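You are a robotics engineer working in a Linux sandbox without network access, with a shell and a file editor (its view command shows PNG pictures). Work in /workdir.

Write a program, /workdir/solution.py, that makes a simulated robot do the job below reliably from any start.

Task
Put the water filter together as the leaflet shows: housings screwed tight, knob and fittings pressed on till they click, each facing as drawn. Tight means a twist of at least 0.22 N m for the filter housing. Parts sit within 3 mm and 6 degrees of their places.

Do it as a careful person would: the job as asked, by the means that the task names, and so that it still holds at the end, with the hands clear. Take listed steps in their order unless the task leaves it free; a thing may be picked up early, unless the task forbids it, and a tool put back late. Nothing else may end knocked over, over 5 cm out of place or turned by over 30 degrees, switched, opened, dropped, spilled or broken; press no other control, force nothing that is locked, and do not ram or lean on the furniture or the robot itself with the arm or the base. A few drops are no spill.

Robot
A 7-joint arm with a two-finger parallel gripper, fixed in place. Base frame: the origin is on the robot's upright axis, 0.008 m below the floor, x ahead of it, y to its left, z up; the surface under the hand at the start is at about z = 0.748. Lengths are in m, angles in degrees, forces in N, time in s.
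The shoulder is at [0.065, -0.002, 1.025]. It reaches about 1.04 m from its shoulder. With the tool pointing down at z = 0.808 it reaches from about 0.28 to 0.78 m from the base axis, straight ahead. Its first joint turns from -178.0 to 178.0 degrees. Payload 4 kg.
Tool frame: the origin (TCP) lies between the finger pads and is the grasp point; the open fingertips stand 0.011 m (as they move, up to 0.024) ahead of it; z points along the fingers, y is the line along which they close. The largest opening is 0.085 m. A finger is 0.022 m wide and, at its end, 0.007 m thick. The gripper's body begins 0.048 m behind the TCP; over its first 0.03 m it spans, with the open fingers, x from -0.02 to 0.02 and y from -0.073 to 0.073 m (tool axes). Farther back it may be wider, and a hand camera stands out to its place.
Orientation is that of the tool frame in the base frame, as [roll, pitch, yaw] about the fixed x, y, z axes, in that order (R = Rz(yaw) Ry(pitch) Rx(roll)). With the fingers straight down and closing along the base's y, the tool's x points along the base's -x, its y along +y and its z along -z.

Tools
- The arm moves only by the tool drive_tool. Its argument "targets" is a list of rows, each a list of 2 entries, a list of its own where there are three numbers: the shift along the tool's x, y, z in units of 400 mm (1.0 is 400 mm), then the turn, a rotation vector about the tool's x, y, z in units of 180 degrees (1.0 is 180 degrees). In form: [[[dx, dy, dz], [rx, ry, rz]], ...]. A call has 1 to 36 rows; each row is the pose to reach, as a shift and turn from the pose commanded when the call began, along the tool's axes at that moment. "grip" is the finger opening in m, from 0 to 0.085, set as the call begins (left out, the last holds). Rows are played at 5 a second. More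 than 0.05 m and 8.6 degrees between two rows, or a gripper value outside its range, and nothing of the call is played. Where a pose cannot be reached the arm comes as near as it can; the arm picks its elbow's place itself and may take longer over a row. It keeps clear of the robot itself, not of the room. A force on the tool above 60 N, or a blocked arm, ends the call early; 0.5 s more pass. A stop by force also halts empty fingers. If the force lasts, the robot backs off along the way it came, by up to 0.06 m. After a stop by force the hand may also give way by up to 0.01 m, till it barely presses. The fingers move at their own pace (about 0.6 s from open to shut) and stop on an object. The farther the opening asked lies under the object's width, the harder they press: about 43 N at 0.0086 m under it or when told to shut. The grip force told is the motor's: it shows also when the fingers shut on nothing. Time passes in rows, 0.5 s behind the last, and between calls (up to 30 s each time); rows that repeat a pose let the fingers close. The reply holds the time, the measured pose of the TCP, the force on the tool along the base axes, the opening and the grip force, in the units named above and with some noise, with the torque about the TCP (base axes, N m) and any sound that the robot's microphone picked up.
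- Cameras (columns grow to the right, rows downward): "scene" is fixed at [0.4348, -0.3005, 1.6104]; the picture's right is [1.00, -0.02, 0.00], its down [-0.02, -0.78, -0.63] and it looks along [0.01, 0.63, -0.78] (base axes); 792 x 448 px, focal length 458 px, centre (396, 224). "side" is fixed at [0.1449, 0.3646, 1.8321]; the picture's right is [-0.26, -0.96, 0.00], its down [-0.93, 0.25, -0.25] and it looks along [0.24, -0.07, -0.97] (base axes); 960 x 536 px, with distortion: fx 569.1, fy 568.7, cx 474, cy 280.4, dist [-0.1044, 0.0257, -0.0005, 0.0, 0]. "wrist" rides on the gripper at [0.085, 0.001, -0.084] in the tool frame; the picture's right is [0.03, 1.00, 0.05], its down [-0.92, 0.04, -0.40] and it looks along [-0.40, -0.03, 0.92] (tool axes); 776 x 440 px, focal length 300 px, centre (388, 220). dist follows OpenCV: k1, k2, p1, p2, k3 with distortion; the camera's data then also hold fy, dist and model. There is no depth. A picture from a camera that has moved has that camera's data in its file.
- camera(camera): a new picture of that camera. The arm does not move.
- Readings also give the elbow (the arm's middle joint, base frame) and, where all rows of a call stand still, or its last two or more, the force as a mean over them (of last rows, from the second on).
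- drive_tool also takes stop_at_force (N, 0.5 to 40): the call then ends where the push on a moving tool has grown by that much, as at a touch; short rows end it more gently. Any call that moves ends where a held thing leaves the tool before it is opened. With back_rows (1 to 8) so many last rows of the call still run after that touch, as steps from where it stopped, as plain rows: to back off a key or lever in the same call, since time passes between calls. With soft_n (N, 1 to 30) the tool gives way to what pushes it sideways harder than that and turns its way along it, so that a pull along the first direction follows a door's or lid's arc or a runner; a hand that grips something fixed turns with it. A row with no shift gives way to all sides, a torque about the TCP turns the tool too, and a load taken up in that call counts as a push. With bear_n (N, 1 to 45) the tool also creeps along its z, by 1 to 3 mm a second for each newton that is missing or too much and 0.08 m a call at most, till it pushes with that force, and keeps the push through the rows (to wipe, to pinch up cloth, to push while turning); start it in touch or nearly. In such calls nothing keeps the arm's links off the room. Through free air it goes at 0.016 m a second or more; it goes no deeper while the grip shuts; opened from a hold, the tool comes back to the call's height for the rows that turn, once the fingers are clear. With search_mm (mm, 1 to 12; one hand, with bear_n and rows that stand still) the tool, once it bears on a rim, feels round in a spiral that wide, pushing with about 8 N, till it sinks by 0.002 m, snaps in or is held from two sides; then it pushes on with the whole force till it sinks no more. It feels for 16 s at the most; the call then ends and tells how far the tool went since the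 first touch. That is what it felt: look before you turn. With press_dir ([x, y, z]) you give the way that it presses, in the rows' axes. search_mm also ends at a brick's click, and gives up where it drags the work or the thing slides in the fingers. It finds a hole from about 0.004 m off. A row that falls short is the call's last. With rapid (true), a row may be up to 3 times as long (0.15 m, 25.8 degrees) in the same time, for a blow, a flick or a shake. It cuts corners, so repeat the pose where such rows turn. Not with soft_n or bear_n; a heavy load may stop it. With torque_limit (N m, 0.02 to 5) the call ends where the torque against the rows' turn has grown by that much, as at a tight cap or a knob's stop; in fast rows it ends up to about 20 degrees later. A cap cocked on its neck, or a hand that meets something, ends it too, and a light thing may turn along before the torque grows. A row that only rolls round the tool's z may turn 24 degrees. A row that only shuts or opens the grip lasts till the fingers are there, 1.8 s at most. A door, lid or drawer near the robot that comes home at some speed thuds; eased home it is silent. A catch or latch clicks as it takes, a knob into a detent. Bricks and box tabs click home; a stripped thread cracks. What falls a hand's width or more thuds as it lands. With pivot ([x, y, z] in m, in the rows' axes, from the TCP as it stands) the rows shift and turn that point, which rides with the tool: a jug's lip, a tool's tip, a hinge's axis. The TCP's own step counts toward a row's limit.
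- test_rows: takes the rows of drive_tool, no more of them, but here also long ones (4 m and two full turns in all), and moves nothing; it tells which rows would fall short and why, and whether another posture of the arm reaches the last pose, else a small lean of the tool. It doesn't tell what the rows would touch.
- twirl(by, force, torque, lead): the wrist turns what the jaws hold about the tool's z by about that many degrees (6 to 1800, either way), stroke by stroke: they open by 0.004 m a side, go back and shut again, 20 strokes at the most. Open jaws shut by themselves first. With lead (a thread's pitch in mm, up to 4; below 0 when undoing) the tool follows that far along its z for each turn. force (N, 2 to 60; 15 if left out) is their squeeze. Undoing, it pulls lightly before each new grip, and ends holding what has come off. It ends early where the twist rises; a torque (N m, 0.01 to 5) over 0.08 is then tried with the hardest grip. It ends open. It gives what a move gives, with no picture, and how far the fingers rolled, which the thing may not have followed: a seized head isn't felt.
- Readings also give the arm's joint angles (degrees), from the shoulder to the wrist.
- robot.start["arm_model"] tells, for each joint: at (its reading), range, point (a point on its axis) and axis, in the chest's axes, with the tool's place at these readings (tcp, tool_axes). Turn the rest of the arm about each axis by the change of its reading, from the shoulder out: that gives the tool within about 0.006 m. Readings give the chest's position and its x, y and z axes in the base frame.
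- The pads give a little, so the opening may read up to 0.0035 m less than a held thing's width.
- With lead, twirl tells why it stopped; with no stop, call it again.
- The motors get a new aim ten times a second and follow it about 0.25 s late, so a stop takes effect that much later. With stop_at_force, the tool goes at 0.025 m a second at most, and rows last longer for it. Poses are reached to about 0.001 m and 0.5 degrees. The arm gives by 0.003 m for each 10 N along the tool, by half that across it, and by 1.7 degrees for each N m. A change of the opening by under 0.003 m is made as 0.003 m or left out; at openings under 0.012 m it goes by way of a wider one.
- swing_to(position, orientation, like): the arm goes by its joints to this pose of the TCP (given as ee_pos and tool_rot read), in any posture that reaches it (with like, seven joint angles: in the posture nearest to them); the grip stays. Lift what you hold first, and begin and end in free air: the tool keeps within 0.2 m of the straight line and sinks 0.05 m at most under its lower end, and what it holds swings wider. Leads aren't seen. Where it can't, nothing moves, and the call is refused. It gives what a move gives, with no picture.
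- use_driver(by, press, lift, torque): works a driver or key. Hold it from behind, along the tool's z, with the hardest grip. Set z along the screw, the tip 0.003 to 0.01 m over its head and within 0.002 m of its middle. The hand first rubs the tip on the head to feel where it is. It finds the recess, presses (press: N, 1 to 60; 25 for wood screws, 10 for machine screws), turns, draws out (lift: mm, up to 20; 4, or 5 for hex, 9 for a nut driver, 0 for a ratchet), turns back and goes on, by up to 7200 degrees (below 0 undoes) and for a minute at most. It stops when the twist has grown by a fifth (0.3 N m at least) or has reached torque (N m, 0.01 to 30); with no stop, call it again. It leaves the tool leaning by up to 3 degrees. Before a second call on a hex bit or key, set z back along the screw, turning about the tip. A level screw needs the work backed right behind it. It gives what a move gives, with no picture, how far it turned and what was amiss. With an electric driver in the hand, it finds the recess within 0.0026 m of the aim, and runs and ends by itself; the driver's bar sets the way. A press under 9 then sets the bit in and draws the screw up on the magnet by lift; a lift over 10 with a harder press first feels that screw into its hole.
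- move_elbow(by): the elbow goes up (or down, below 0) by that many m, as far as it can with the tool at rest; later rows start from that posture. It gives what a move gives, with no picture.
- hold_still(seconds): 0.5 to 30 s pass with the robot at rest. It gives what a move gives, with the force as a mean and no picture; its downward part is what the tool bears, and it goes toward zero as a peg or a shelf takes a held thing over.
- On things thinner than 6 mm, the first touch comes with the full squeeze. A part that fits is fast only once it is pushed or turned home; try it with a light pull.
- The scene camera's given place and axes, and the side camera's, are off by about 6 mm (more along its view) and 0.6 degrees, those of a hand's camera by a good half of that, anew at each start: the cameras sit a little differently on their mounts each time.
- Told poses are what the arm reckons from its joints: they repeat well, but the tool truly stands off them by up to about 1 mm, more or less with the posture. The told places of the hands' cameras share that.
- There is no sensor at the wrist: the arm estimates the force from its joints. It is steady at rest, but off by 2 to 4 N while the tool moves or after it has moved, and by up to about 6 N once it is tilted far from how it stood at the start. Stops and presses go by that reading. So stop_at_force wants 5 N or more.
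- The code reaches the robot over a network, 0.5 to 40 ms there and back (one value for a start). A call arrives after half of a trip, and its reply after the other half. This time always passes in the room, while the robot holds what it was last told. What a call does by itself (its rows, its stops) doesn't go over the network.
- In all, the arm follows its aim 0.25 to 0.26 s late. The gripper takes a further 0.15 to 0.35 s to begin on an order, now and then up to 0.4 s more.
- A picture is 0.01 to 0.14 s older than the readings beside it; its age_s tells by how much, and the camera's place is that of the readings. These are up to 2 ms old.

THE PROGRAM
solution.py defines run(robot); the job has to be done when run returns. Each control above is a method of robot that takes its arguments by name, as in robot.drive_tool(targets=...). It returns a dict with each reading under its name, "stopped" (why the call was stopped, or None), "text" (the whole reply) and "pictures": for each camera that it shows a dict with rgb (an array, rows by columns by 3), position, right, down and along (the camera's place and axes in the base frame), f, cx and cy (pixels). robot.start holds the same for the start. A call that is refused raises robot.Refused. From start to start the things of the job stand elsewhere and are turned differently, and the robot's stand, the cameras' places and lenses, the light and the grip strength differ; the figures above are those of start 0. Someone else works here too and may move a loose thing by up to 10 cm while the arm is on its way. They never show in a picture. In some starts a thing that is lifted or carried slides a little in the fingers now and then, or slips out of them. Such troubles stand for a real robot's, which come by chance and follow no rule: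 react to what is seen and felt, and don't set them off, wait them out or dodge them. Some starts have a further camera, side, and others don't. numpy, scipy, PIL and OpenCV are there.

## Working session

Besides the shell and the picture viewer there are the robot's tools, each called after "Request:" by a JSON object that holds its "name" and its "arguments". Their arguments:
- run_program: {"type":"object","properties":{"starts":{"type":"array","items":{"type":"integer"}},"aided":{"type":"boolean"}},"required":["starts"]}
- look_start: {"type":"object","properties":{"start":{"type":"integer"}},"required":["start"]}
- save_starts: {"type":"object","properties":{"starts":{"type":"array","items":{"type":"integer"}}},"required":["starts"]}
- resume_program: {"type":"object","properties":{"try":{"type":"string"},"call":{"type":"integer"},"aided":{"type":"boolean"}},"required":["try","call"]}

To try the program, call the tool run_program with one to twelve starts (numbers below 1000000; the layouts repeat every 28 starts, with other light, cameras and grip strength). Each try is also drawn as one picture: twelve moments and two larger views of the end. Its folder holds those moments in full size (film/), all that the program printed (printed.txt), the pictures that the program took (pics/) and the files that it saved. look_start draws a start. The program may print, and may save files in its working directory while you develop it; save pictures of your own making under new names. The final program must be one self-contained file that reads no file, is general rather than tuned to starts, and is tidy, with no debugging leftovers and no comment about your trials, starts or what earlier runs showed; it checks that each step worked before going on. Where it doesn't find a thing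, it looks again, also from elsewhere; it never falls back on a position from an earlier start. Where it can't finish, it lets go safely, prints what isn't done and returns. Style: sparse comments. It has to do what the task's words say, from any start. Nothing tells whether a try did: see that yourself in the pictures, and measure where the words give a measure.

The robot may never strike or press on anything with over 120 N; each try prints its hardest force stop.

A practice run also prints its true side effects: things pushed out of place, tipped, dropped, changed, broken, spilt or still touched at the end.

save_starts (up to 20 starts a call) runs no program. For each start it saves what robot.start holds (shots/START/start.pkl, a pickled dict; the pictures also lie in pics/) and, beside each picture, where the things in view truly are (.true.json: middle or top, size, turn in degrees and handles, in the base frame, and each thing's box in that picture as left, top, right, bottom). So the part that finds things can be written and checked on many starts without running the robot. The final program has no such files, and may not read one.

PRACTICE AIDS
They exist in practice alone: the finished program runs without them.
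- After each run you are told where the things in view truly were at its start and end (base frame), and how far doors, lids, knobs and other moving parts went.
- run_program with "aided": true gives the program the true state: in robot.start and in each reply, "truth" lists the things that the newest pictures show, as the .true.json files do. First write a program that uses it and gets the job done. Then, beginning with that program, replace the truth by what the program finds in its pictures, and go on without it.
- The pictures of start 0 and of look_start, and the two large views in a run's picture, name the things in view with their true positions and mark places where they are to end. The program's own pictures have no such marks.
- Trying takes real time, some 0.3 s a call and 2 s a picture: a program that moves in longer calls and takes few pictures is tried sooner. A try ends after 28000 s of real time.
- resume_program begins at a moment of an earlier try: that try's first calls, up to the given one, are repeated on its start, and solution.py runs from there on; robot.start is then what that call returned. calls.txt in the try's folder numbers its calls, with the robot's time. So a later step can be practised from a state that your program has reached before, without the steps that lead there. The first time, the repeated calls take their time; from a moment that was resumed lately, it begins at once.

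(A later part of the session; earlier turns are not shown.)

```bash
cd /workdir && ls && wc -l src/*.py && cat src/a_arm.py
```

```text
dev.py
e1.py
e2.py
e3.py
m.py
mk.sh
pics
runs
shots
solution.py
src
start0
t1.py
t10.py
t11.py
t12.py
t2.py
t3.py
t4.py
t5.py
t6.py
t7.py
t8.py
t9.py
tr.py
u.py
v
z.py
  186 src/a_arm.py
  230 src/b_vision.py
   80 src/c_base.py
  164 src/d_parts.py
   40 src/e_plan.py
   55 src/m_job.py
   18 src/x_dbg.py
  773 total
from copy import copy
from dataclasses import dataclass
from functools import cached_property

import cv2
import numpy as np
from scipy import ndimage
from scipy.optimize import least_squares
from scipy.spatial.transform import Rotation

UP = np.array([0.0, 0.0, 1.0])


def rotvec(v):
    return cv2.Rodrigues(np.asarray(v, float))[0]


def rot_z(deg):
    return rotvec(UP * np.radians(deg))


def heading(deg):
    return rot_z(deg)[:, 0]


def bearing(v):
    return float(np.degrees(np.arctan2(v[1], v[0])))


def wrap(deg, period=360.0):
    return (deg + period / 2) % period - period / 2


def unit(v):
    return v / np.linalg.norm(v, axis=-1, keepdims=True)


def angle_between(A, B):
    return np.degrees(Rotation.from_matrix(A.T @ B).magnitude())


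def tool_down(yaw, lean=0.0):
    """Fingers down, camera towards yaw; lean tips the wrist over to the camera's side."""
    return rot_z(yaw) @ rotvec([0, np.radians(lean), 0]) @ np.diag([1.0, -1.0, -1.0])


class Kinematics:
    def __init__(self, start):
        model = start["arm_model"]
        chest = np.array(start["chest position"])
        self.zero = np.array(model["at"])
        self.limits = np.array(model["range"])
        self.points = np.array(model["point"]) + chest
        self.axes = unit(np.array(model["axis"]))
        self.tcp = np.array(model["tcp"]) + chest
        self.rot = Rotation.from_euler("xyz", start["tool_rot"], degrees=True).as_matrix()

    def azimuth(self, p):
        return bearing(np.asarray(p)[:2] - self.points[0, :2])

    def forward(self, q):
        R, t, axes, points = np.eye(3), np.zeros(3), [], []
        for axis, point, angle in zip(self.axes, self.points, np.radians(q - self.zero)):
            axes.append(R @ axis)
            points.append(R @ point + t)
            step = rotvec(axis * angle)
            t = t + R @ (point - step @ point)
            R = R @ step
        p = R @ self.tcp + t
        jacobian = np.vstack([np.cross(axes, p - np.array(points)).T, np.array(axes).T])
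        return p, R @ self.rot, jacobian

    def inverse(self, p, R, swivel):
        """Joint angles with the elbow up and the third joint at swivel, or None."""
        az = self.azimuth(p)
        q = np.array([az, 40, swivel, 70, -0.7 * swivel, 70, wrap(bearing(R[:, 1]) + 90 - az)], float)
        free = [0, 1, 3, 4, 5, 6]
        for _ in range(40):
            at, rot, jacobian = self.forward(q)
            error = np.r_[p - at, Rotation.from_matrix(R @ rot.T).as_rotvec()]
            if np.abs(error).max() < 1e-4:
                q[6] = wrap(q[6])
                return q
            J = jacobian[:, free]
            step = np.degrees(np.linalg.solve(J.T @ J + 1e-5 * np.eye(6), J.T @ error))
            q[free] += step * min(1.0, 25 / np.abs(step).max())
            q[3] = max(q[3], 1.0)
        return None

    def posture(self, p, R, margin=12.0):
        """The most upright posture that keeps clear of the joints' ends, or None."""
        margins = np.array([5, 5, 5, 6, 5, 3, margin])
        for swivel in (0, 12, -12, 24, -24, 36, -36, 50, -50, 65, -65):
            q = self.inverse(np.asarray(p, float), R, swivel)
            if q is None and swivel == 0:
                break
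            if q is not None and (q > self.limits[:, 0] + margins).all() and (q < self.limits[:, 1] - margins).all():
                return q
        return None


class Arm:
    def __init__(self, robot):
        self.robot = robot
        self.kin = Kinematics(robot.start)
        self.note(robot.start)
        self.aim_p, self.aim_R = self.p, self.R

    def note(self, reply):
        self.reply = reply
        self.p = np.array(reply["ee_pos"])
        self.R = Rotation.from_euler("xyz", reply["tool_rot"], degrees=True).as_matrix()
        self.q = np.array(reply["joint angles"])
        self.force = np.array(reply["force"])
        self.width = reply["grip_width"]
        return reply

    def play(self, poses, **options):
        rows = [[(self.aim_R.T @ (p - self.aim_p) / 0.4).tolist(),
                 (Rotation.from_matrix(self.aim_R.T @ R).as_rotvec() / np.pi).tolist()] for p, R in poses]
        reply = self.note(self.robot.drive_tool(targets=rows, **options))
        cut_short = reply["stopped"] or "out of reach" in reply["text"]
        self.aim_p, self.aim_R = (self.p, self.R) if cut_short else poses[-1]
        return not cut_short

    def follow(self, poses, **options):
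        return all(self.play(poses[k:k + 36], **options) for k in range(0, len(poses), 36))

    def line(self, p, R=None, step=0.03, dwell=0, **options):
        p0, R0 = self.aim_p, self.aim_R
        spin = Rotation.from_matrix(R0.T @ (R0 if R is None else R)).as_rotvec()
        n = int(max(np.linalg.norm(p - p0) / step, np.degrees(np.linalg.norm(spin)) / 8)) + 1
        poses = [(p0 + (p - p0) * k / n, R0 @ rotvec(spin * k / n)) for k in range(1, n + 1)]
        return self.follow(poses + poses[-1:] * dwell, **options)

    def wrist_turn(self, p, R):
        return wrap(bearing(R[:, 1]) + 90 - self.kin.azimuth(p))

    def arc(self, p, R, **options):
        """Goes round the robot's axis to a pose, the way that keeps the wrist off its joint's end."""
        hub = self.kin.points[0] * [1, 1, 0]
        ends, leans = [], []
        for at, rot in ((self.aim_p, self.aim_R), (p, R)):
            azimuth, turn = self.kin.azimuth(at), self.wrist_turn(at, rot)
            ends.append(np.array([azimuth, np.linalg.norm((at - hub)[:2]), at[2], turn]))
            leans.append(Rotation.from_matrix(rot_z(-azimuth) @ rot @ tool_down(turn).T).as_rotvec())

        def pose(t):
            azimuth, radius, z, turn = ends[0] + (ends[1] - ends[0]) * t
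            lean = rotvec(leans[0] + (leans[1] - leans[0]) * t)
            return hub + heading(azimuth) * radius + UP * z, rot_z(azimuth) @ lean @ tool_down(turn)

        fine = [pose(t) for t in np.linspace(0, 1, 21)]
        pace = max(max(np.linalg.norm(b[0] - a[0]) / 0.035, angle_between(a[1], b[1]) / 8) for a, b in zip(fine, fine[1:]))
        return self.follow([pose(t) for t in np.linspace(0, 1, int(20 * pace) + 2)[1:]] + [(p, R)], **options)

    def swing(self, p, R, q):
        euler = Rotation.from_matrix(R).as_euler("xyz", degrees=True)
        try:
            self.note(self.robot.swing_to(position=p.tolist(), orientation=euler.tolist(), like=q.tolist()))
        except self.robot.Refused:
            log('refused', p, q)
            return False
        self.aim_p, self.aim_R = (self.p, self.R) if self.reply["stopped"] else (p, R)
        return not self.reply["stopped"]

    def travel(self, p, R, **options):
        """A move through free air. Near the wrist's end the elbow has to be swung out, and back afterwards."""
        def eased(at, rot, side):
            return rot @ rot_z(wrap(self.wrist_turn(at, rot) - side * 150))

        if abs(self.q[2]) > 15 or abs(self.wrist_turn(self.aim_p, self.aim_R)) > 163:
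            near_end = abs(self.wrist_turn(self.aim_p, self.aim_R)) > 150
            home = eased(self.aim_p, self.aim_R, np.sign(self.q[6])) if near_end else self.aim_R
            q = self.kin.posture(self.aim_p, home)
            if q is None or not self.swing(self.aim_p, home, q):
                self.line(self.aim_p, home)
        q = self.kin.posture(p, R)
        if q is None:
            return False
        if q[2] == 0 and abs(self.wrist_turn(p, R)) <= 163:
            return self.arc(p, R, **options)
        return self.arc(p, eased(p, R, np.sign(q[6])), **options) and (self.swing(p, R, q) or self.line(p, R))

    def grip(self, width):
        self.play([(self.aim_p, self.aim_R)], grip=float(np.clip(width, 0, 0.085)))
```

```bash
cd /workdir && cat src/b_vision.py src/c_base.py
```

```text
GAMMA = 1.7


def fingertip_reach(width):
    """How far the fingertips stand ahead of the TCP at this opening."""
    return float(np.interp(width, [0, 0.02, 0.04, 0.06, 0.085], [0.0243, 0.0238, 0.0218, 0.0182, 0.011]))


def box_corners(x, y, z):
    return np.array([[i, j, k] for i in x for j in y for k in z], float)


def finger_boxes(width):
    tip, half = fingertip_reach(width), width / 2
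    boxes = [box_corners((-0.0125, 0.0125), (half - 0.001, half + 0.009), (tip - 0.04, tip + 0.001)),
             box_corners((-0.0125, 0.0125), (half, half + 0.02), (tip - 0.04, tip - 0.012)),
             box_corners((-0.021, 0.021), (0, half + 0.05), (-0.06, tip - 0.04))]
    return boxes + [box * [1, -1, 1] for box in boxes]


class View:
    """A picture with its camera. mount is the shared correction (shift, turn) in the camera's axes."""

    def __init__(self, picture, mount=None, hand=None):
        self.rgb = picture["rgb"].astype(np.float32)
        self.told_eye = np.array(picture["position"], float)
        u, _, vt = np.linalg.svd(np.array([picture[k] for k in ("right", "down", "along")]).T)
        self.told_axes = u @ vt
        self.focal = np.array([picture["f"], picture.get("fy", picture["f"])])
        self.centre = np.array([picture["cx"], picture["cy"]]) - 0.5
        self.dist = np.array(picture.get("dist", np.zeros(5)), float)
        self.mount = np.zeros(6) if mount is None else mount
        self.hand = hand

    @property
    def eye(self):
        return self.told_eye + self.told_axes @ self.mount[:3]

    @property
    def axes(self):
        return self.told_axes @ rotvec(self.mount[3:])

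    def project(self, points):
        local = (points - self.eye) @ self.axes
        flat = local[..., :2] / np.maximum(local[..., 2:], 1e-3)
        if self.dist.any():
            r2 = np.minimum((flat ** 2).sum(-1, keepdims=True), 2.0)
            flat = flat * (1 + self.dist[0] * r2 + self.dist[1] * r2 ** 2)
        return flat * self.focal + self.centre

    def rays(self, pixels):
        flat = (np.asarray(pixels, float) - self.centre) / self.focal
        if self.dist.any():
            flat = cv2.undistortPoints(flat.reshape(-1, 1, 2), np.eye(3), self.dist).reshape(flat.shape)
        return unit(np.concatenate([flat, np.ones_like(flat[..., :1])], -1) @ self.axes.T)

    def on_plane(self, pixels, z):
        rays = self.rays(pixels)
        return self.eye + rays * (z - self.eye[2]) / np.minimum(rays[..., 2:], -1e-3)

    @cached_property
    def clear(self):
        """1 where the picture isn't covered by the fingers."""
        mask = np.zeros(self.rgb.shape[:2], np.uint8)
        mask[3:-3, 3:-3] = 1
        if self.hand:
            p, R, width = self.hand
            for box in finger_boxes(width):
                cv2.fillConvexPoly(mask, cv2.convexHull(self.project(p + box @ R.T).astype(np.int32)), 0)
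        return cv2.erode(mask, np.ones((3, 3), np.uint8)).astype(np.float32)

    @cached_property
    def light(self):
        return (self.rgb / 255) ** GAMMA

    @cached_property
    def tint(self):
        """Colour without brightness, in which shading makes no edges."""
        smooth = cv2.GaussianBlur(self.rgb, (0, 0), 0.7) + 8
        return smooth / smooth.sum(2, keepdims=True)


def in_hand(views):
    """The mean of these pictures, as seen from the tool's frame."""
    axes = np.mean([v.hand[1].T @ v.told_axes for v in views], 0)
    picture = dict(zip(("right", "down", "along"), axes.T), f=views[0].focal[0],
                   cx=views[0].centre[0] + 0.5, cy=views[0].centre[1] + 0.5,
                   position=np.mean([(v.told_eye - v.hand[0]) @ v.hand[1] for v in views], 0),
                   rgb=255 * np.mean([v.light for v in views], 0) ** (1 / GAMMA))
    return View(picture, views[0].mount)


def sample(image, pixels):
    flat = pixels.reshape(-1, 2).astype(np.float32)
    padded = np.vstack([flat, np.zeros((1024 - len(flat) % 1024, 2), np.float32)]).reshape(-1, 1024, 2)
    values = cv2.remap(image, padded, None, cv2.INTER_LINEAR)
    return values.reshape(-1, *image.shape[2:])[:len(flat)].reshape(pixels.shape[:-1] + image.shape[2:])


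def rod(a, b, radius, edges="s", bore=0.0, end_radius=None):
    """A round solid from a to b in mm. edges: s sides, a and b the ends' rims, h the bore's rim at b."""
    a, b = (np.array([0, 0, e] if np.isscalar(e) else e, float) for e in (a, b))
    return a, b, radius, radius if end_radius is None else end_radius, bore, edges


class Body:
    """A shape made of rods, with its place and size."""

    by_tint = False

    def __init__(self, shape, p, R, scale):
        self.shape, self.p, self.R, self.scale = shape, np.array(p, float), R, scale

    def at(self, p, R):
        moved = copy(self)
        moved.p, moved.R = np.array(p, float), R
        return moved

    def world(self, local):
        return self.p + np.asarray(local) * (self.scale / 1000) @ self.R.T

    def local(self, world):
        return (world - self.p) @ self.R * (1000 / self.scale)

    def contains(self, world, margin):
        points = self.local(world)
        inside = np.zeros(points.shape[:-1], bool)
        for a, b, ra, rb, bore, _ in self.shape:
            length = np.linalg.norm(b - a)
            along = (points - a) @ (b - a) / length
            off = np.sqrt(np.maximum(((points - a) ** 2).sum(-1) - along ** 2, 0))
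            radius = ra + (rb - ra) * np.clip(along / length, 0, 1)
            inside |= ((along > -margin) & (along < length + margin) & (off < radius + margin)
                       & (off >= (bore - margin if bore else 0)))
        return inside

    def outline(self, view, others=(), spacing=2.5):
        """The edge points (local mm) that this view sees, with their tangents."""
        eye = self.local(view.eye)
        points, tangents = [], []
        for a, b, ra, rb, bore, edges in self.shape:
            axis = unit(b - a)
            across = (eye - a) - axis * ((eye - a) @ axis)
            u = unit(across + 1e-9)
            v = np.cross(axis, u)
            step = spacing * np.linalg.norm(eye - (a + b) / 2) / view.focal[0]
            for key, centre, radius in (("a", a, ra), ("b", b, rb), ("h", b, bore)):
                if key in edges:
                    angle = np.linspace(0, 2 * np.pi, max(8, int(2 * np.pi * radius / step)), endpoint=False)[:, None]
                    points.append(centre + radius * (np.cos(angle) * u + np.sin(angle) * v))
                    tangents.append(np.cos(angle) * v - np.sin(angle) * u)
            length = np.linalg.norm(b - a)
            cos = (ra + (rb - ra) * ((eye - a) @ axis) / length) / (np.linalg.norm(across) + 1e-9)
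            if "s" in edges and abs(cos) < 0.95:
                count = max(1, round(length * np.linalg.norm(across) / np.linalg.norm(eye - (a + b) / 2) / step))
                t = (np.arange(count)[:, None] + 0.5) / count
                for side in (1, -1) if ra else (1,):
                    normal = cos * u + side * np.sqrt(1 - cos ** 2) * v
                    line = b - a + (rb - ra) * normal
                    points.append(a + ra * normal + t * line)
                    tangents.append(np.tile(unit(line), (count, 1)))
        points, tangents = np.vstack(points), np.vstack(tangents)
        world = self.world(points)
        towards = unit(view.eye - world)[:, None]
        seen = ~self.contains(world[:, None] + towards * np.geomspace(5e-4, 0.12, 24)[:, None], -0.03).any(1)
        for other in others:
            steps = np.arange(0.003, np.linalg.norm(view.eye - self.p), 0.005)[:, None]
            seen &= ~other.contains(world[:, None] + towards * steps, 0.7).any(1)
        return points[seen], tangents[seen]


def project_edges(view, body, points, tangents):
    pixels = view.project(body.world(points))
    along = unit(view.project(body.world(points + 0.1 * tangents)) - pixels + 1e-12)
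    return pixels, along[:, ::-1] * [1, -1]


def match_edges(view, body, reach, others=()):
    """Pairs outline points with the nearest strong edge: points, edge pixels, normals, weights."""
    points, tangents = body.outline(view, others)
    pixels, normals = project_edges(view, body, points, tangents)
    keep = sample(view.clear, pixels) > 0.99
    points, pixels, normals = points[keep], pixels[keep], normals[keep]
    offsets = np.arange(-reach - 1.5, reach + 1.51, 0.5)
    line = pixels[:, None] + offsets[:, None] * normals[:, None]
    along = (normals[:, ::-1] * [1, -1])[:, None]
    profile = sum(sample(view.tint if body.by_tint else view.light, line + k * along) for k in (-1, 0, 1)) / 3
    gain = 50 if body.by_tint else 9 / (profile.mean((1, 2))[:, None] + 0.02) ** 0.7
    slope = gain * np.linalg.norm(profile[:, 2:] - profile[:, :-2], axis=-1)
    left, mid, right = slope[:, :-2], slope[:, 1:-1], slope[:, 2:]
    offsets = offsets[2:-2]
    merit = np.sqrt(mid) * ((mid >= left) & (mid >= right)) * np.exp(-0.5 * (offsets / reach) ** 2)
    pick = np.arange(len(points)), merit.argmax(1)
    bend = np.minimum(left[pick] - 2 * mid[pick] + right[pick], -1e-6)
    shift = offsets[pick[1]] + np.clip(0.25 * (left[pick] - right[pick]) / bend, -0.5, 0.5)
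    weights = np.clip((mid[pick] - 0.4) / 1.6, 0, 1) * (merit[pick] > 0)
    return points, pixels + shift[:, None] * normals, normals, weights


def edge_errors(view, body, match):
    points, pixels, normals, _ = match
    return ((view.project(body.world(points)) - pixels) * normals).sum(1)


def fit_edges(build, spread, views, reaches=(5, 3, 1.5), others=(), emphasis=None):
    """Finds the x for which build(x), a body or one for each view, lies on the pictures' edges.

    Gives that and the share of its outline that has an edge under it."""
    spread = np.asarray(spread, float)
    x = np.zeros(len(spread))

    def bodies(y):
        built = build(y * spread)
        return built if isinstance(built, list) else [built] * len(views)

    def errors(y):
        return np.concatenate([edge_errors(*each) for each in zip(views, bodies(y), matches)])

    def residuals(y):
        error = errors(y) / (0.25 * reach)
        return np.r_[np.sign(error) * np.sqrt(np.log1p(error ** 2)) * weights * 0.6, y]

    for reach in reaches:
        matches = [match_edges(view, body, reach, others) for view, body in zip(views, bodies(x))]
        weights = np.concatenate([m[3] * k for m, k in zip(matches, emphasis or [1] * len(views))])
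        x = least_squares(residuals, x, method="lm", xtol=1e-5, ftol=1e-5, max_nfev=25 * (len(x) + 1)).x
    hits = (np.abs(errors(x)) < 0.8) & (weights > 0.2)
    return build(x * spread), (hits.mean() if len(hits) > 15 else 0.0)


# The base's axes: x runs from IN to OUT, y from the ports to the sockets, z up from its underside.
PLATE_TOP, PORT_TOP, SOCKET_TOP = 28.0, 44.3, 41.6
PORTS = np.array([[-110.0, -40, 0], [-41, -40, 0], [41, -40, 0], [110, -40, 0]])
SOCKETS = np.array([[-82.0, 29, 0], [0, 29, 0], [82, 29, 0]])
PORT_SHAPES = [rod(at + UP * PLATE_TOP, at + UP * PORT_TOP, radius, "sab", radius - 5.5)
               for at, radius in zip(PORTS, (10.2, 9.15, 12.0, 11.15))]
SOCKET_SHAPES = [rod(at + UP * PLATE_TOP, at + UP * SOCKET_TOP, 22.85, "sah", 19.07) for at in SOCKETS]
FINGER_EDGES = [rod(np.multiply(a, [1, side, 1]), np.multiply(b, [1, side, 1]), 0) for side in (1, -1) for a, b in (
    ((-11.1, 42.55, -18), (-11.1, 42.55, 7)), ((-8, 42.33, 11), (8, 42.33, 11)), ((11, 44.3, 7.95), (11, 48.3, 7.95)),
    ((11, 48.9, 3), (11, 48.9, 8)), ((11, 44.5, -26.05), (11, 48, -26.05)), ((11, 43.95, -24), (11, 43.95, 6)))]


def blue_spots(view):
    red, _, blue = cv2.split(cv2.GaussianBlur(view.rgb, (0, 0), 0.8))
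    mask = ((blue - red) / (blue + red + 20) > 0.27) & (view.clear > 0)
    mask = cv2.morphologyEx(mask.astype(np.uint8), cv2.MORPH_CLOSE, np.ones((3, 3), np.uint8))
    contours = cv2.findContours(mask, cv2.RETR_EXTERNAL, cv2.CHAIN_APPROX_SIMPLE)[0]
    moments = [cv2.moments(cv2.convexHull(c)) for c in contours]
    moments = sorted((m for m in moments if m["m00"] > 10), key=lambda m: -m["m00"])[:30]
    return np.array([[m["m10"] / m["m00"], m["m01"] / m["m00"]] for m in moments]).reshape(-1, 2)


def spot_base(view, table):
    """A row of blue ports beside a pale plate: (merit, rough base, port numbers, their pixels) or None."""
    pixels = blue_spots(view)
    spots = view.on_plane(pixels, table + 0.038)
    plate = np.array([[x, y, PLATE_TOP] for x in (-120, -41, 41, 120) for y in (-15, 10, 35, 55)])
    best = None
    for i, j in np.ndindex(len(spots), len(spots)):
        for m, n in ((0, 3), (0, 2), (1, 3)):
            scale = 1000 * np.linalg.norm(spots[j] - spots[i]) / (PORTS[n, 0] - PORTS[m, 0])
            if not 0.82 < scale < 1.25:
                continue
            R = rot_z(bearing(spots[j] - spots[i]))
            base = Body(PORT_SHAPES + SOCKET_SHAPES, spots[i] - UP * 0.038 - R @ PORTS[m] * scale / 1000, R, scale)
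            gaps = np.linalg.norm((base.world(PORTS)[:, None] - spots)[..., :2], axis=-1)
            ports = np.flatnonzero(gaps.min(1) < 0.009)
            if len(ports) < 3:
                continue
            at = view.project(base.world(plate))
            colours = sample(view.rgb, at)[sample(view.clear, at) > 0.5]
            pale = colours.min(1) / np.percentile(view.rgb[::8, ::8].min(2), 97)
            if len(pale) >= 6 and np.median(pale) > 0.55:
                merit = len(ports) + 5 * np.minimum(pale, 1.1).mean() - 50 * gaps.min(1)[ports].sum()
                if best is None or merit > best[0]:
                    best = merit, base, ports, pixels[gaps.argmin(1)[ports]]
    return best


def calibrate(views, base, mount):
    """Fits the base's pose and size together with the hand camera's true seat on its bracket."""
    def builder(start, seat):
        def build(x):
            mount[:] = seat + x[5:11]
            return Body(start.shape, start.p + x[:3], rot_z(x[3]) @ start.R, start.scale + x[4])
        return build

    sightings = [(view, found) for view in views if (found := spot_base(view, base.p[2]))
                 and np.linalg.norm(found[1].p - base.p) < 0.05]
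    if len(sightings) < 3:
        return base, 0.0
    spread = np.array([0.03, 0.03, 0.03, 10, 0.1] + [0.004] * 3 + [0.007] * 3)
    rough = builder(base, np.zeros(6))

    def residuals(y):
        centres = rough(y * spread).world(PORTS + UP * 37)
        return np.concatenate([(v.project(centres[found[2]]) - found[3]).ravel() / 2 for v, found in sightings] + [y / 2])

    base = rough(least_squares(residuals, np.zeros(11), loss="soft_l1").x * spread)
    base, _ = fit_edges(builder(base, mount.copy()), spread, views, reaches=(6, 4, 2.5))
    fine = builder(base, mount.copy())

    def with_fingers(x):
        return [fine(x)] * len(views) + [Body(FINGER_EDGES, np.zeros(3), rot_z(x[11]), 1.0)]

    bodies, quality = fit_edges(with_fingers, [*spread, 0.3], views + [in_hand(views)], (5, 3, 2, 1.5),
                                emphasis=[1] * len(views) + [1.5])
    return bodies[0], quality
```

```bash
cd /workdir && cat src/d_parts.py src/e_plan.py src/m_job.py src/x_dbg.py
```

```text
BOARD_TOP = 14.5


def chain(points, radius):
    return [rod(a, b, radius) for a, b in zip(points, points[1:])]


def circle(radius, z, count):
    return [heading(a) * radius + UP * z for a in np.linspace(0, 360, count + 1)]


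@dataclass(eq=False)
class Kind:
    """A sort of part, in mm from the middle of its foot, facing as it does on the base."""
    name: str
    shape: list
    colour: str
    swatch: list            # points that show its colour
    width: float            # across the place where it is gripped
    grip_height: float
    grip_depth: float       # from that place to the fingertips
    grip_yaws: tuple = ()   # where the camera's side of the hand may point; any way if the part is round
    rest: float = 0.0       # height of its foot over the board
    by_tint: bool = False


def cartridge(colour):
    return Kind(f"{colour} cartridge", [rod(0, 102.5, 17.35, "sab", 7.8)], colour,
                circle(13.5, 102, 6) + [UP * z for z in (10, 25, 40, 55, 70)], 34.8, 90, 15)


NECK = [(0, -y, z) for y, z in ((0, 54), (0, 112), (0.9, 121), (4.5, 129.3), (11.2, 135.8), (19.4, 139.9), (28.5, 141.2),
                                (38, 141), (48, 138.6), (54.6, 131.2), (56.3, 121), (56.2, 104))]
RING = Kind("sealing ring", chain(circle(25.25, 2.4, 24), 2.35), "red", circle(25.2, 2.4, 12), 54.4, 2.4, 5,
            rest=8.0, by_tint=True)
TUBE = Kind("core tube", [rod(0, 113, 7.35, "sabh", 4.9)], "grey", [UP * z for z in range(8, 108, 11)], 14.8, 100, 16)
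CARTRIDGES = [cartridge(colour) for colour in ("white", "black", "orange")]
HOUSING = Kind("filter housing", [rod(0, 14.6, 27.15, "sabh", 23.35)], "blue", circle(25.5, 11, 12), 53.5, 103, 13)
CORE = Kind("valve core", [rod(0, 15, 6.1, ""), rod(15, 26.6, 9.55, "sb"), rod(26.6, 38.6, 3.6, "sb")], "brass",
            circle(6, 24, 6), 19.4, 23, 5, rest=1.0)
KNOB = Kind("knob", [rod(0.5, 17.2, 12.8, "sab")], "blue", circle(8, 10, 6), 25.6, 11, 7)
ELBOW = Kind("hose elbow", [rod(0, 15, 4.3, ""), rod(15, 42.4, 9.2, "sb"), rod(42.4, 45.4, 9.2, "b", end_radius=6.5),
                            rod((-8, 0, 34.3), (-34.3, 0, 34.3), 5.0, "sb")], "black",
             [(0, 0, 22), (4, 0, 36), (0, 4, 36), (0, -4, 36)] + [(-x, 0, 34) for x in (12, 18, 24, 30)],
             18.5, 35, 13, (0, 180), rest=1.5)
GAUGE = Kind("pressure gauge", [rod(0, 16, 3.3, ""), rod(16, 29, 7.8, "sa"), rod((0, -8.6, 47.3), (0, 7.6, 47.3), 19.4, "sab")],
             "grey", [(x, y, z) for x, z in ((-14, 47), (14, 47), (0, 61), (0, 36)) for y in (-4, 4)],
             39.2, 47.3, 11, (-90, 90), rest=1.0)
SPOUT = Kind("spout", [rod(0, 14.5, 5.2, ""), rod(14.5, 50.3, 9.6, "sab"), rod(50.3, 54, 9.6, "", end_radius=5)] + chain(NECK, 3.8),
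             "chrome", [UP * z for z in (16, 52, 70, 90)] + NECK[1::2], 7.8, 122, 14, (90, -90), rest=2.0)
HOUSING_BOWL = rod(0, 117, 27.5, "")


class Part(Body):
    def __init__(self, kind, p, R, scale):
        super().__init__(kind.shape, p, R, scale)
        self.kind, self.by_tint = kind, kind.by_tint


def ramp(value, zero, one):
    return np.clip((value - zero) / (one - zero), 0, 1)


def edge_field(view):
    """Edge strength (0 to 1) times the cosine and sine of twice the edge normal's angle."""
    logs = np.log(cv2.GaussianBlur(view.rgb, (0, 0), 0.7) + 20)
    gx, gy = (cv2.Sobel(logs, -1, *order) / 8 for order in ((1, 0), (0, 1)))
    field = np.dstack([(gx * gx - gy * gy).sum(2), 2 * (gx * gy).sum(2)])
    return field / ((gx * gx + gy * gy).sum(2, keepdims=True) + 0.13 ** 2)


class Finder:
    """Looks for parts in a set of views, first by colour and then by outline."""

    def __init__(self, views, white, scale):
        self.views, self.white, self.scale = views, white, scale
        self.fields = [edge_field(view) for view in views]

    def colour_map(self, number, colour):
        rgb = (cv2.GaussianBlur(self.views[number].rgb, (0, 0), 1.0) + 8) / self.white
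        red, yellow = np.log(rgb[..., 0] / rgb[..., 1]), np.log(rgb[..., 1] / rgb[..., 2])
        bright = rgb.mean(2) / np.median(rgb[::8, ::8].mean(2))
        grey = ramp(np.abs(red + yellow), 0.3, 0.14) * ramp(np.abs(red - yellow), 0.4, 0.2)
        likeness = {
            "red": lambda: ramp(red - 0.3 * yellow, 0.27, 0.45),
            "orange": lambda: ramp(red + 0.6 * yellow, 0.42, 0.65),
            "brass": lambda: ramp(yellow, 0.45, 0.8),
            "blue": lambda: ramp(red + yellow, 0.0, -0.4),
            "grey": lambda: grey,
            "black": lambda: grey * ramp(bright, 1.25, 0.85),
            "white": lambda: ramp(np.abs(red + yellow), 0.42, 0.25) * ramp(bright, 0.6, 1.3),
            "chrome": lambda: ramp(red + yellow, -0.1, 0.05) * ramp(
                cv2.GaussianBlur(np.linalg.norm(self.fields[number], axis=2), (0, 0), 2.5), 0.1, 0.55),
        }[colour]()
        return cv2.GaussianBlur(likeness.astype(np.float32), (0, 0), 1.0)

    def colour_score(self, maps, part, shifts):
        points = part.world(part.kind.swatch) + shifts[:, None]
        total, weight = 0.0, 0.3
        for view, image in zip(self.views, maps):
            pixels = view.project(points)
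            clear = sample(view.clear, pixels)
            total, weight = total + (sample(image, pixels) * clear).mean(1), weight + clear.mean(1)
        return total / weight

    def edge_score(self, part, shifts):
        total, weight = np.zeros(len(shifts)), 0.3
        for view, field in zip(self.views, self.fields):
            if not sample(view.clear, view.project(part.world(part.kind.swatch))).any():
                continue
            points, tangents = part.outline(view)
            nx, ny = project_edges(view, part, points, tangents)[1].T
            pixels = view.project(part.world(points) + shifts[:, None])
            clear = sample(view.clear, pixels)
            along = (sample(field, pixels) * np.c_[nx * nx - ny * ny, 2 * nx * ny]).sum(2)
            total, weight = total + (along * clear).mean(1), weight + clear.mean(1)
        return total / weight

    def find(self, kind, poses, centre, radius, taken=(), tries=10):
        """Candidates as (score, part), best first. poses lists the (rotation, foot height) it may rest in."""
        maps = [self.colour_map(n, kind.colour) for n in range(len(self.views))]
        standing_out = [image - 0.6 * cv2.blur(image, (41, 41)) for image in maps]
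        cells = grid(radius, 0.004) + centre * [1, 1, 0]
        side = round(len(cells) ** 0.5)
        free = np.linalg.norm((cells - centre)[:, :2], axis=1) < radius
        for at, keep_off in taken:
            free &= np.linalg.norm((cells - at)[:, :2], axis=1) > keep_off
        scores = np.zeros((len(poses), len(cells)))
        for row, (R, z) in zip(scores, poses):
            row[free] = self.colour_score(standing_out, Part(kind, UP * z, R, self.scale), cells[free])
        best = scores.max(0)
        peaks = np.flatnonzero((best == ndimage.maximum_filter(best.reshape(side, side), 5).ravel()) & (best > 0.12))
        shifts, found = grid(0.0075, 0.0015), []
        for peak in peaks[np.argsort(-best[peaks])][:tries]:
            options = []
            for number in np.argsort(-scores[:, peak])[:10]:
                part = Part(kind, cells[peak] + UP * poses[number][1], poses[number][0], self.scale)
                score = self.edge_score(part, shifts) * np.sqrt(self.colour_score(maps, part, shifts))
                options.append((score.max(), part.at(part.p + shifts[score.argmax()], part.R)))
            found.append(max(options, key=lambda option: option[0]))
        distinct = []
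        for score, part in sorted(found, key=lambda option: -option[0]):
            if all(np.linalg.norm((part.p - other.p)[:2]) > max(0.018, 0.0008 * kind.width) for _, other in distinct):
                distinct.append((score, part))
        return distinct


def grid(radius, step):
    line = np.arange(-round(radius / step), round(radius / step) + 1) * step
    return np.array([[x, y, 0] for x in line for y in line])


def standing_poses(kind, z):
    sag = rotvec([np.radians(3.5 if kind is SPOUT else 0), 0, 0])
    yaws = range(0, 180 if kind is GAUGE else 360, 10 if kind is SPOUT else 15) if kind.grip_yaws else [0]
    return [(rot_z(yaw) @ sag, z) for yaw in yaws]


def plate_colour(views, base):
    points = base.world([[x, y, PLATE_TOP] for x in (-120, -75, 0, 75, 120) for y in (-20, -10)])
    colour = np.median(np.vstack([sample(view.rgb, view.project(points)) for view in views]), 0) + 8
    return colour / colour.mean()


def surface_points(body, shape):
    points = []
    for a, b, ra, _, _, _ in shape:
        u = unit(np.cross(b - a, [0.31, 0.53, 0.79]))
        v = np.cross(unit(b - a), u)
        angle = np.linspace(0, 2 * np.pi, max(4, int(ra)), endpoint=False)[:, None]
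        for centre in np.linspace(a, b, 2 + int(np.linalg.norm(b - a) / 12)):
            points.append(centre + ra * (np.cos(angle) * u + np.sin(angle) * v))
    return body.world(np.vstack(points))


def hand_boxes(width):
    """The room the hand takes, as (low, high) corners over x, |y| and z of the tool."""
    tip, half = fingertip_reach(width), width / 2
    return np.array([
        [(-0.011, half, tip - 0.038), (0.011, half + 0.0075, tip)],
        [(-0.008, half, tip - 0.038), (0.008, half + 0.015, tip - 0.006)],
        [(-0.0195, 0, -0.048), (0.0195, half + 0.03, tip - 0.036)],
        [(-0.02, 0, -0.08), (0.02, 0.064 + 0.2 * half, -0.045)],
        [(-0.038, 0, -0.11), (0.038, 0.064, -0.078)],
        [(-0.047, 0, -0.3), (0.08, 0.047, -0.11)],
        [(0.03, 0, -0.12), (0.11, 0.025, -0.072)]])


def clearance(p, R, width, cloud):
    local = (cloud - p) @ R
    local[:, 1] = np.abs(local[:, 1])
    boxes = hand_boxes(width)[:, :, None]
    outside = np.maximum(np.maximum(boxes[:, 0] - local, local - boxes[:, 1]), 0)
    return np.sqrt((outside ** 2).sum(-1).min(initial=1.0))


def grasp_pose(part, yaw, lean):
    """The TCP's pose on an upright part; yaw is in the part's axes."""
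    kind = part.kind
    R = part.R @ tool_down(yaw, lean)
    ahead = fingertip_reach(kind.width * part.scale / 1000) - kind.grip_depth / 1000
    return part.world(UP * kind.grip_height) - R[:, 2] * ahead, R


class Failure(Exception):
    pass


class Cell:
    """The arm, its camera and what is known of the things on the table."""

    def __init__(self, robot):
        self.robot = robot
        self.arm = arm = Arm(robot)
        self.mount = np.zeros(6)
        self.first_view = View(robot.start["pictures"]["wrist"], self.mount, (arm.p, arm.R, arm.width))
        self.eye_in_tool = (self.first_view.eye - arm.p) @ arm.R
        self.gaze_in_tool = self.first_view.axes[:, 2] @ arm.R
        self.table = 0.745
        self.base = None

    def look(self):
        arm = self.arm
        return View(self.robot.camera(camera="wrist")["pictures"]["wrist"], self.mount, (arm.p, arm.R, arm.width))

    def look_at(self, target, turn, lean, height):
        """A picture of target with the TCP that high over the table; turn counts from straight outwards."""
        kin = self.arm.kin
        outwards = kin.azimuth(target)
        for tip in (0, 8, 16, 24, 32, 40):
            R = rotvec(heading(outwards - 90) * np.radians(tip)) @ tool_down(outwards + turn, lean)
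            gaze, offset = R @ self.gaze_in_tool, R @ self.eye_in_tool
            p = target + gaze * (self.table + height + offset[2] - target[2]) / gaze[2] - offset
            if kin.posture(p, R) is not None:
                self.arm.travel(p, R)
                return self.look()
        return None

    def find_base(self):
        fixed = [View(picture) for name, picture in self.robot.start["pictures"].items() if name != "wrist"]
        hints = sorted(filter(None, (spot_base(v, self.table) for v in fixed + [self.first_view])), key=lambda f: -f[0])
        places = [hint[1].p for hint in hints] + [heading(a) * 0.58 + UP * self.table for a in (45, 10, 80, -25, 115)]
        for place in places:
            view = self.look_at(place, 140, 0, 0.25)
            found = view and spot_base(view, self.table)
            if not found:
                continue
            middle = found[1].world([0, -15, 35])
            views = [view] + [self.look_at(middle, *pose) for pose in
                              ((150, 20, 0.2), (70, -10, 0.18), (-10, 0, 0.18), (-90, 15, 0.19), (-150, -12, 0.18))]
            base, quality = calibrate([v for v in views if v], found[1], self.mount)
            log('base', base.p.round(4), round(bearing(base.R[:, 0]), 2), round(base.scale, 4), round(quality, 2), (self.mount * 1000).round(1))
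            if quality > 0.6:
                self.base, self.table, self.white = base, base.p[2], plate_colour([v for v in views if v], base)
                return
            self.mount[:] = 0
        raise Failure("the filter base wasn't found")

import pickle, time
_N = [0]
def log(*a):
    with open('log.txt', 'a') as f: print(*a, file=f)
def say(a, tag=''):
    r = a.reply
    skip = ('t:', 'ee_pos', 'tool_rot', 'force:', 'torque:', 'grip_width', 'finger_force', 'joint angles', 'elbow', 'chest', 'joints allow', 'mean force')
    extra = [l for l in r['text'].split('\n') if not l.startswith(skip)]
    err = np.degrees(Rotation.from_matrix(a.R @ a.aim_R.T).as_rotvec())
    log(tag, 't', r['t'], 'p', r['ee_pos'], 'e', ((a.p - a.aim_p) * 1000).round(1), err.round(1), 'F', r['force'], 'T', r['torque'], 'w', r['grip_width'], r['finger_force'], *extra)
_look = Cell.look
def look(self):
    v = _look(self); _N[0] += 1
    with open('hands.pkl', 'ab') as f: pickle.dump((v.hand, self.mount.copy(), self.base and (self.base.p, self.base.R, self.base.scale)), f)
    v.tag = _N[0]
    return v
Cell.look = look
```

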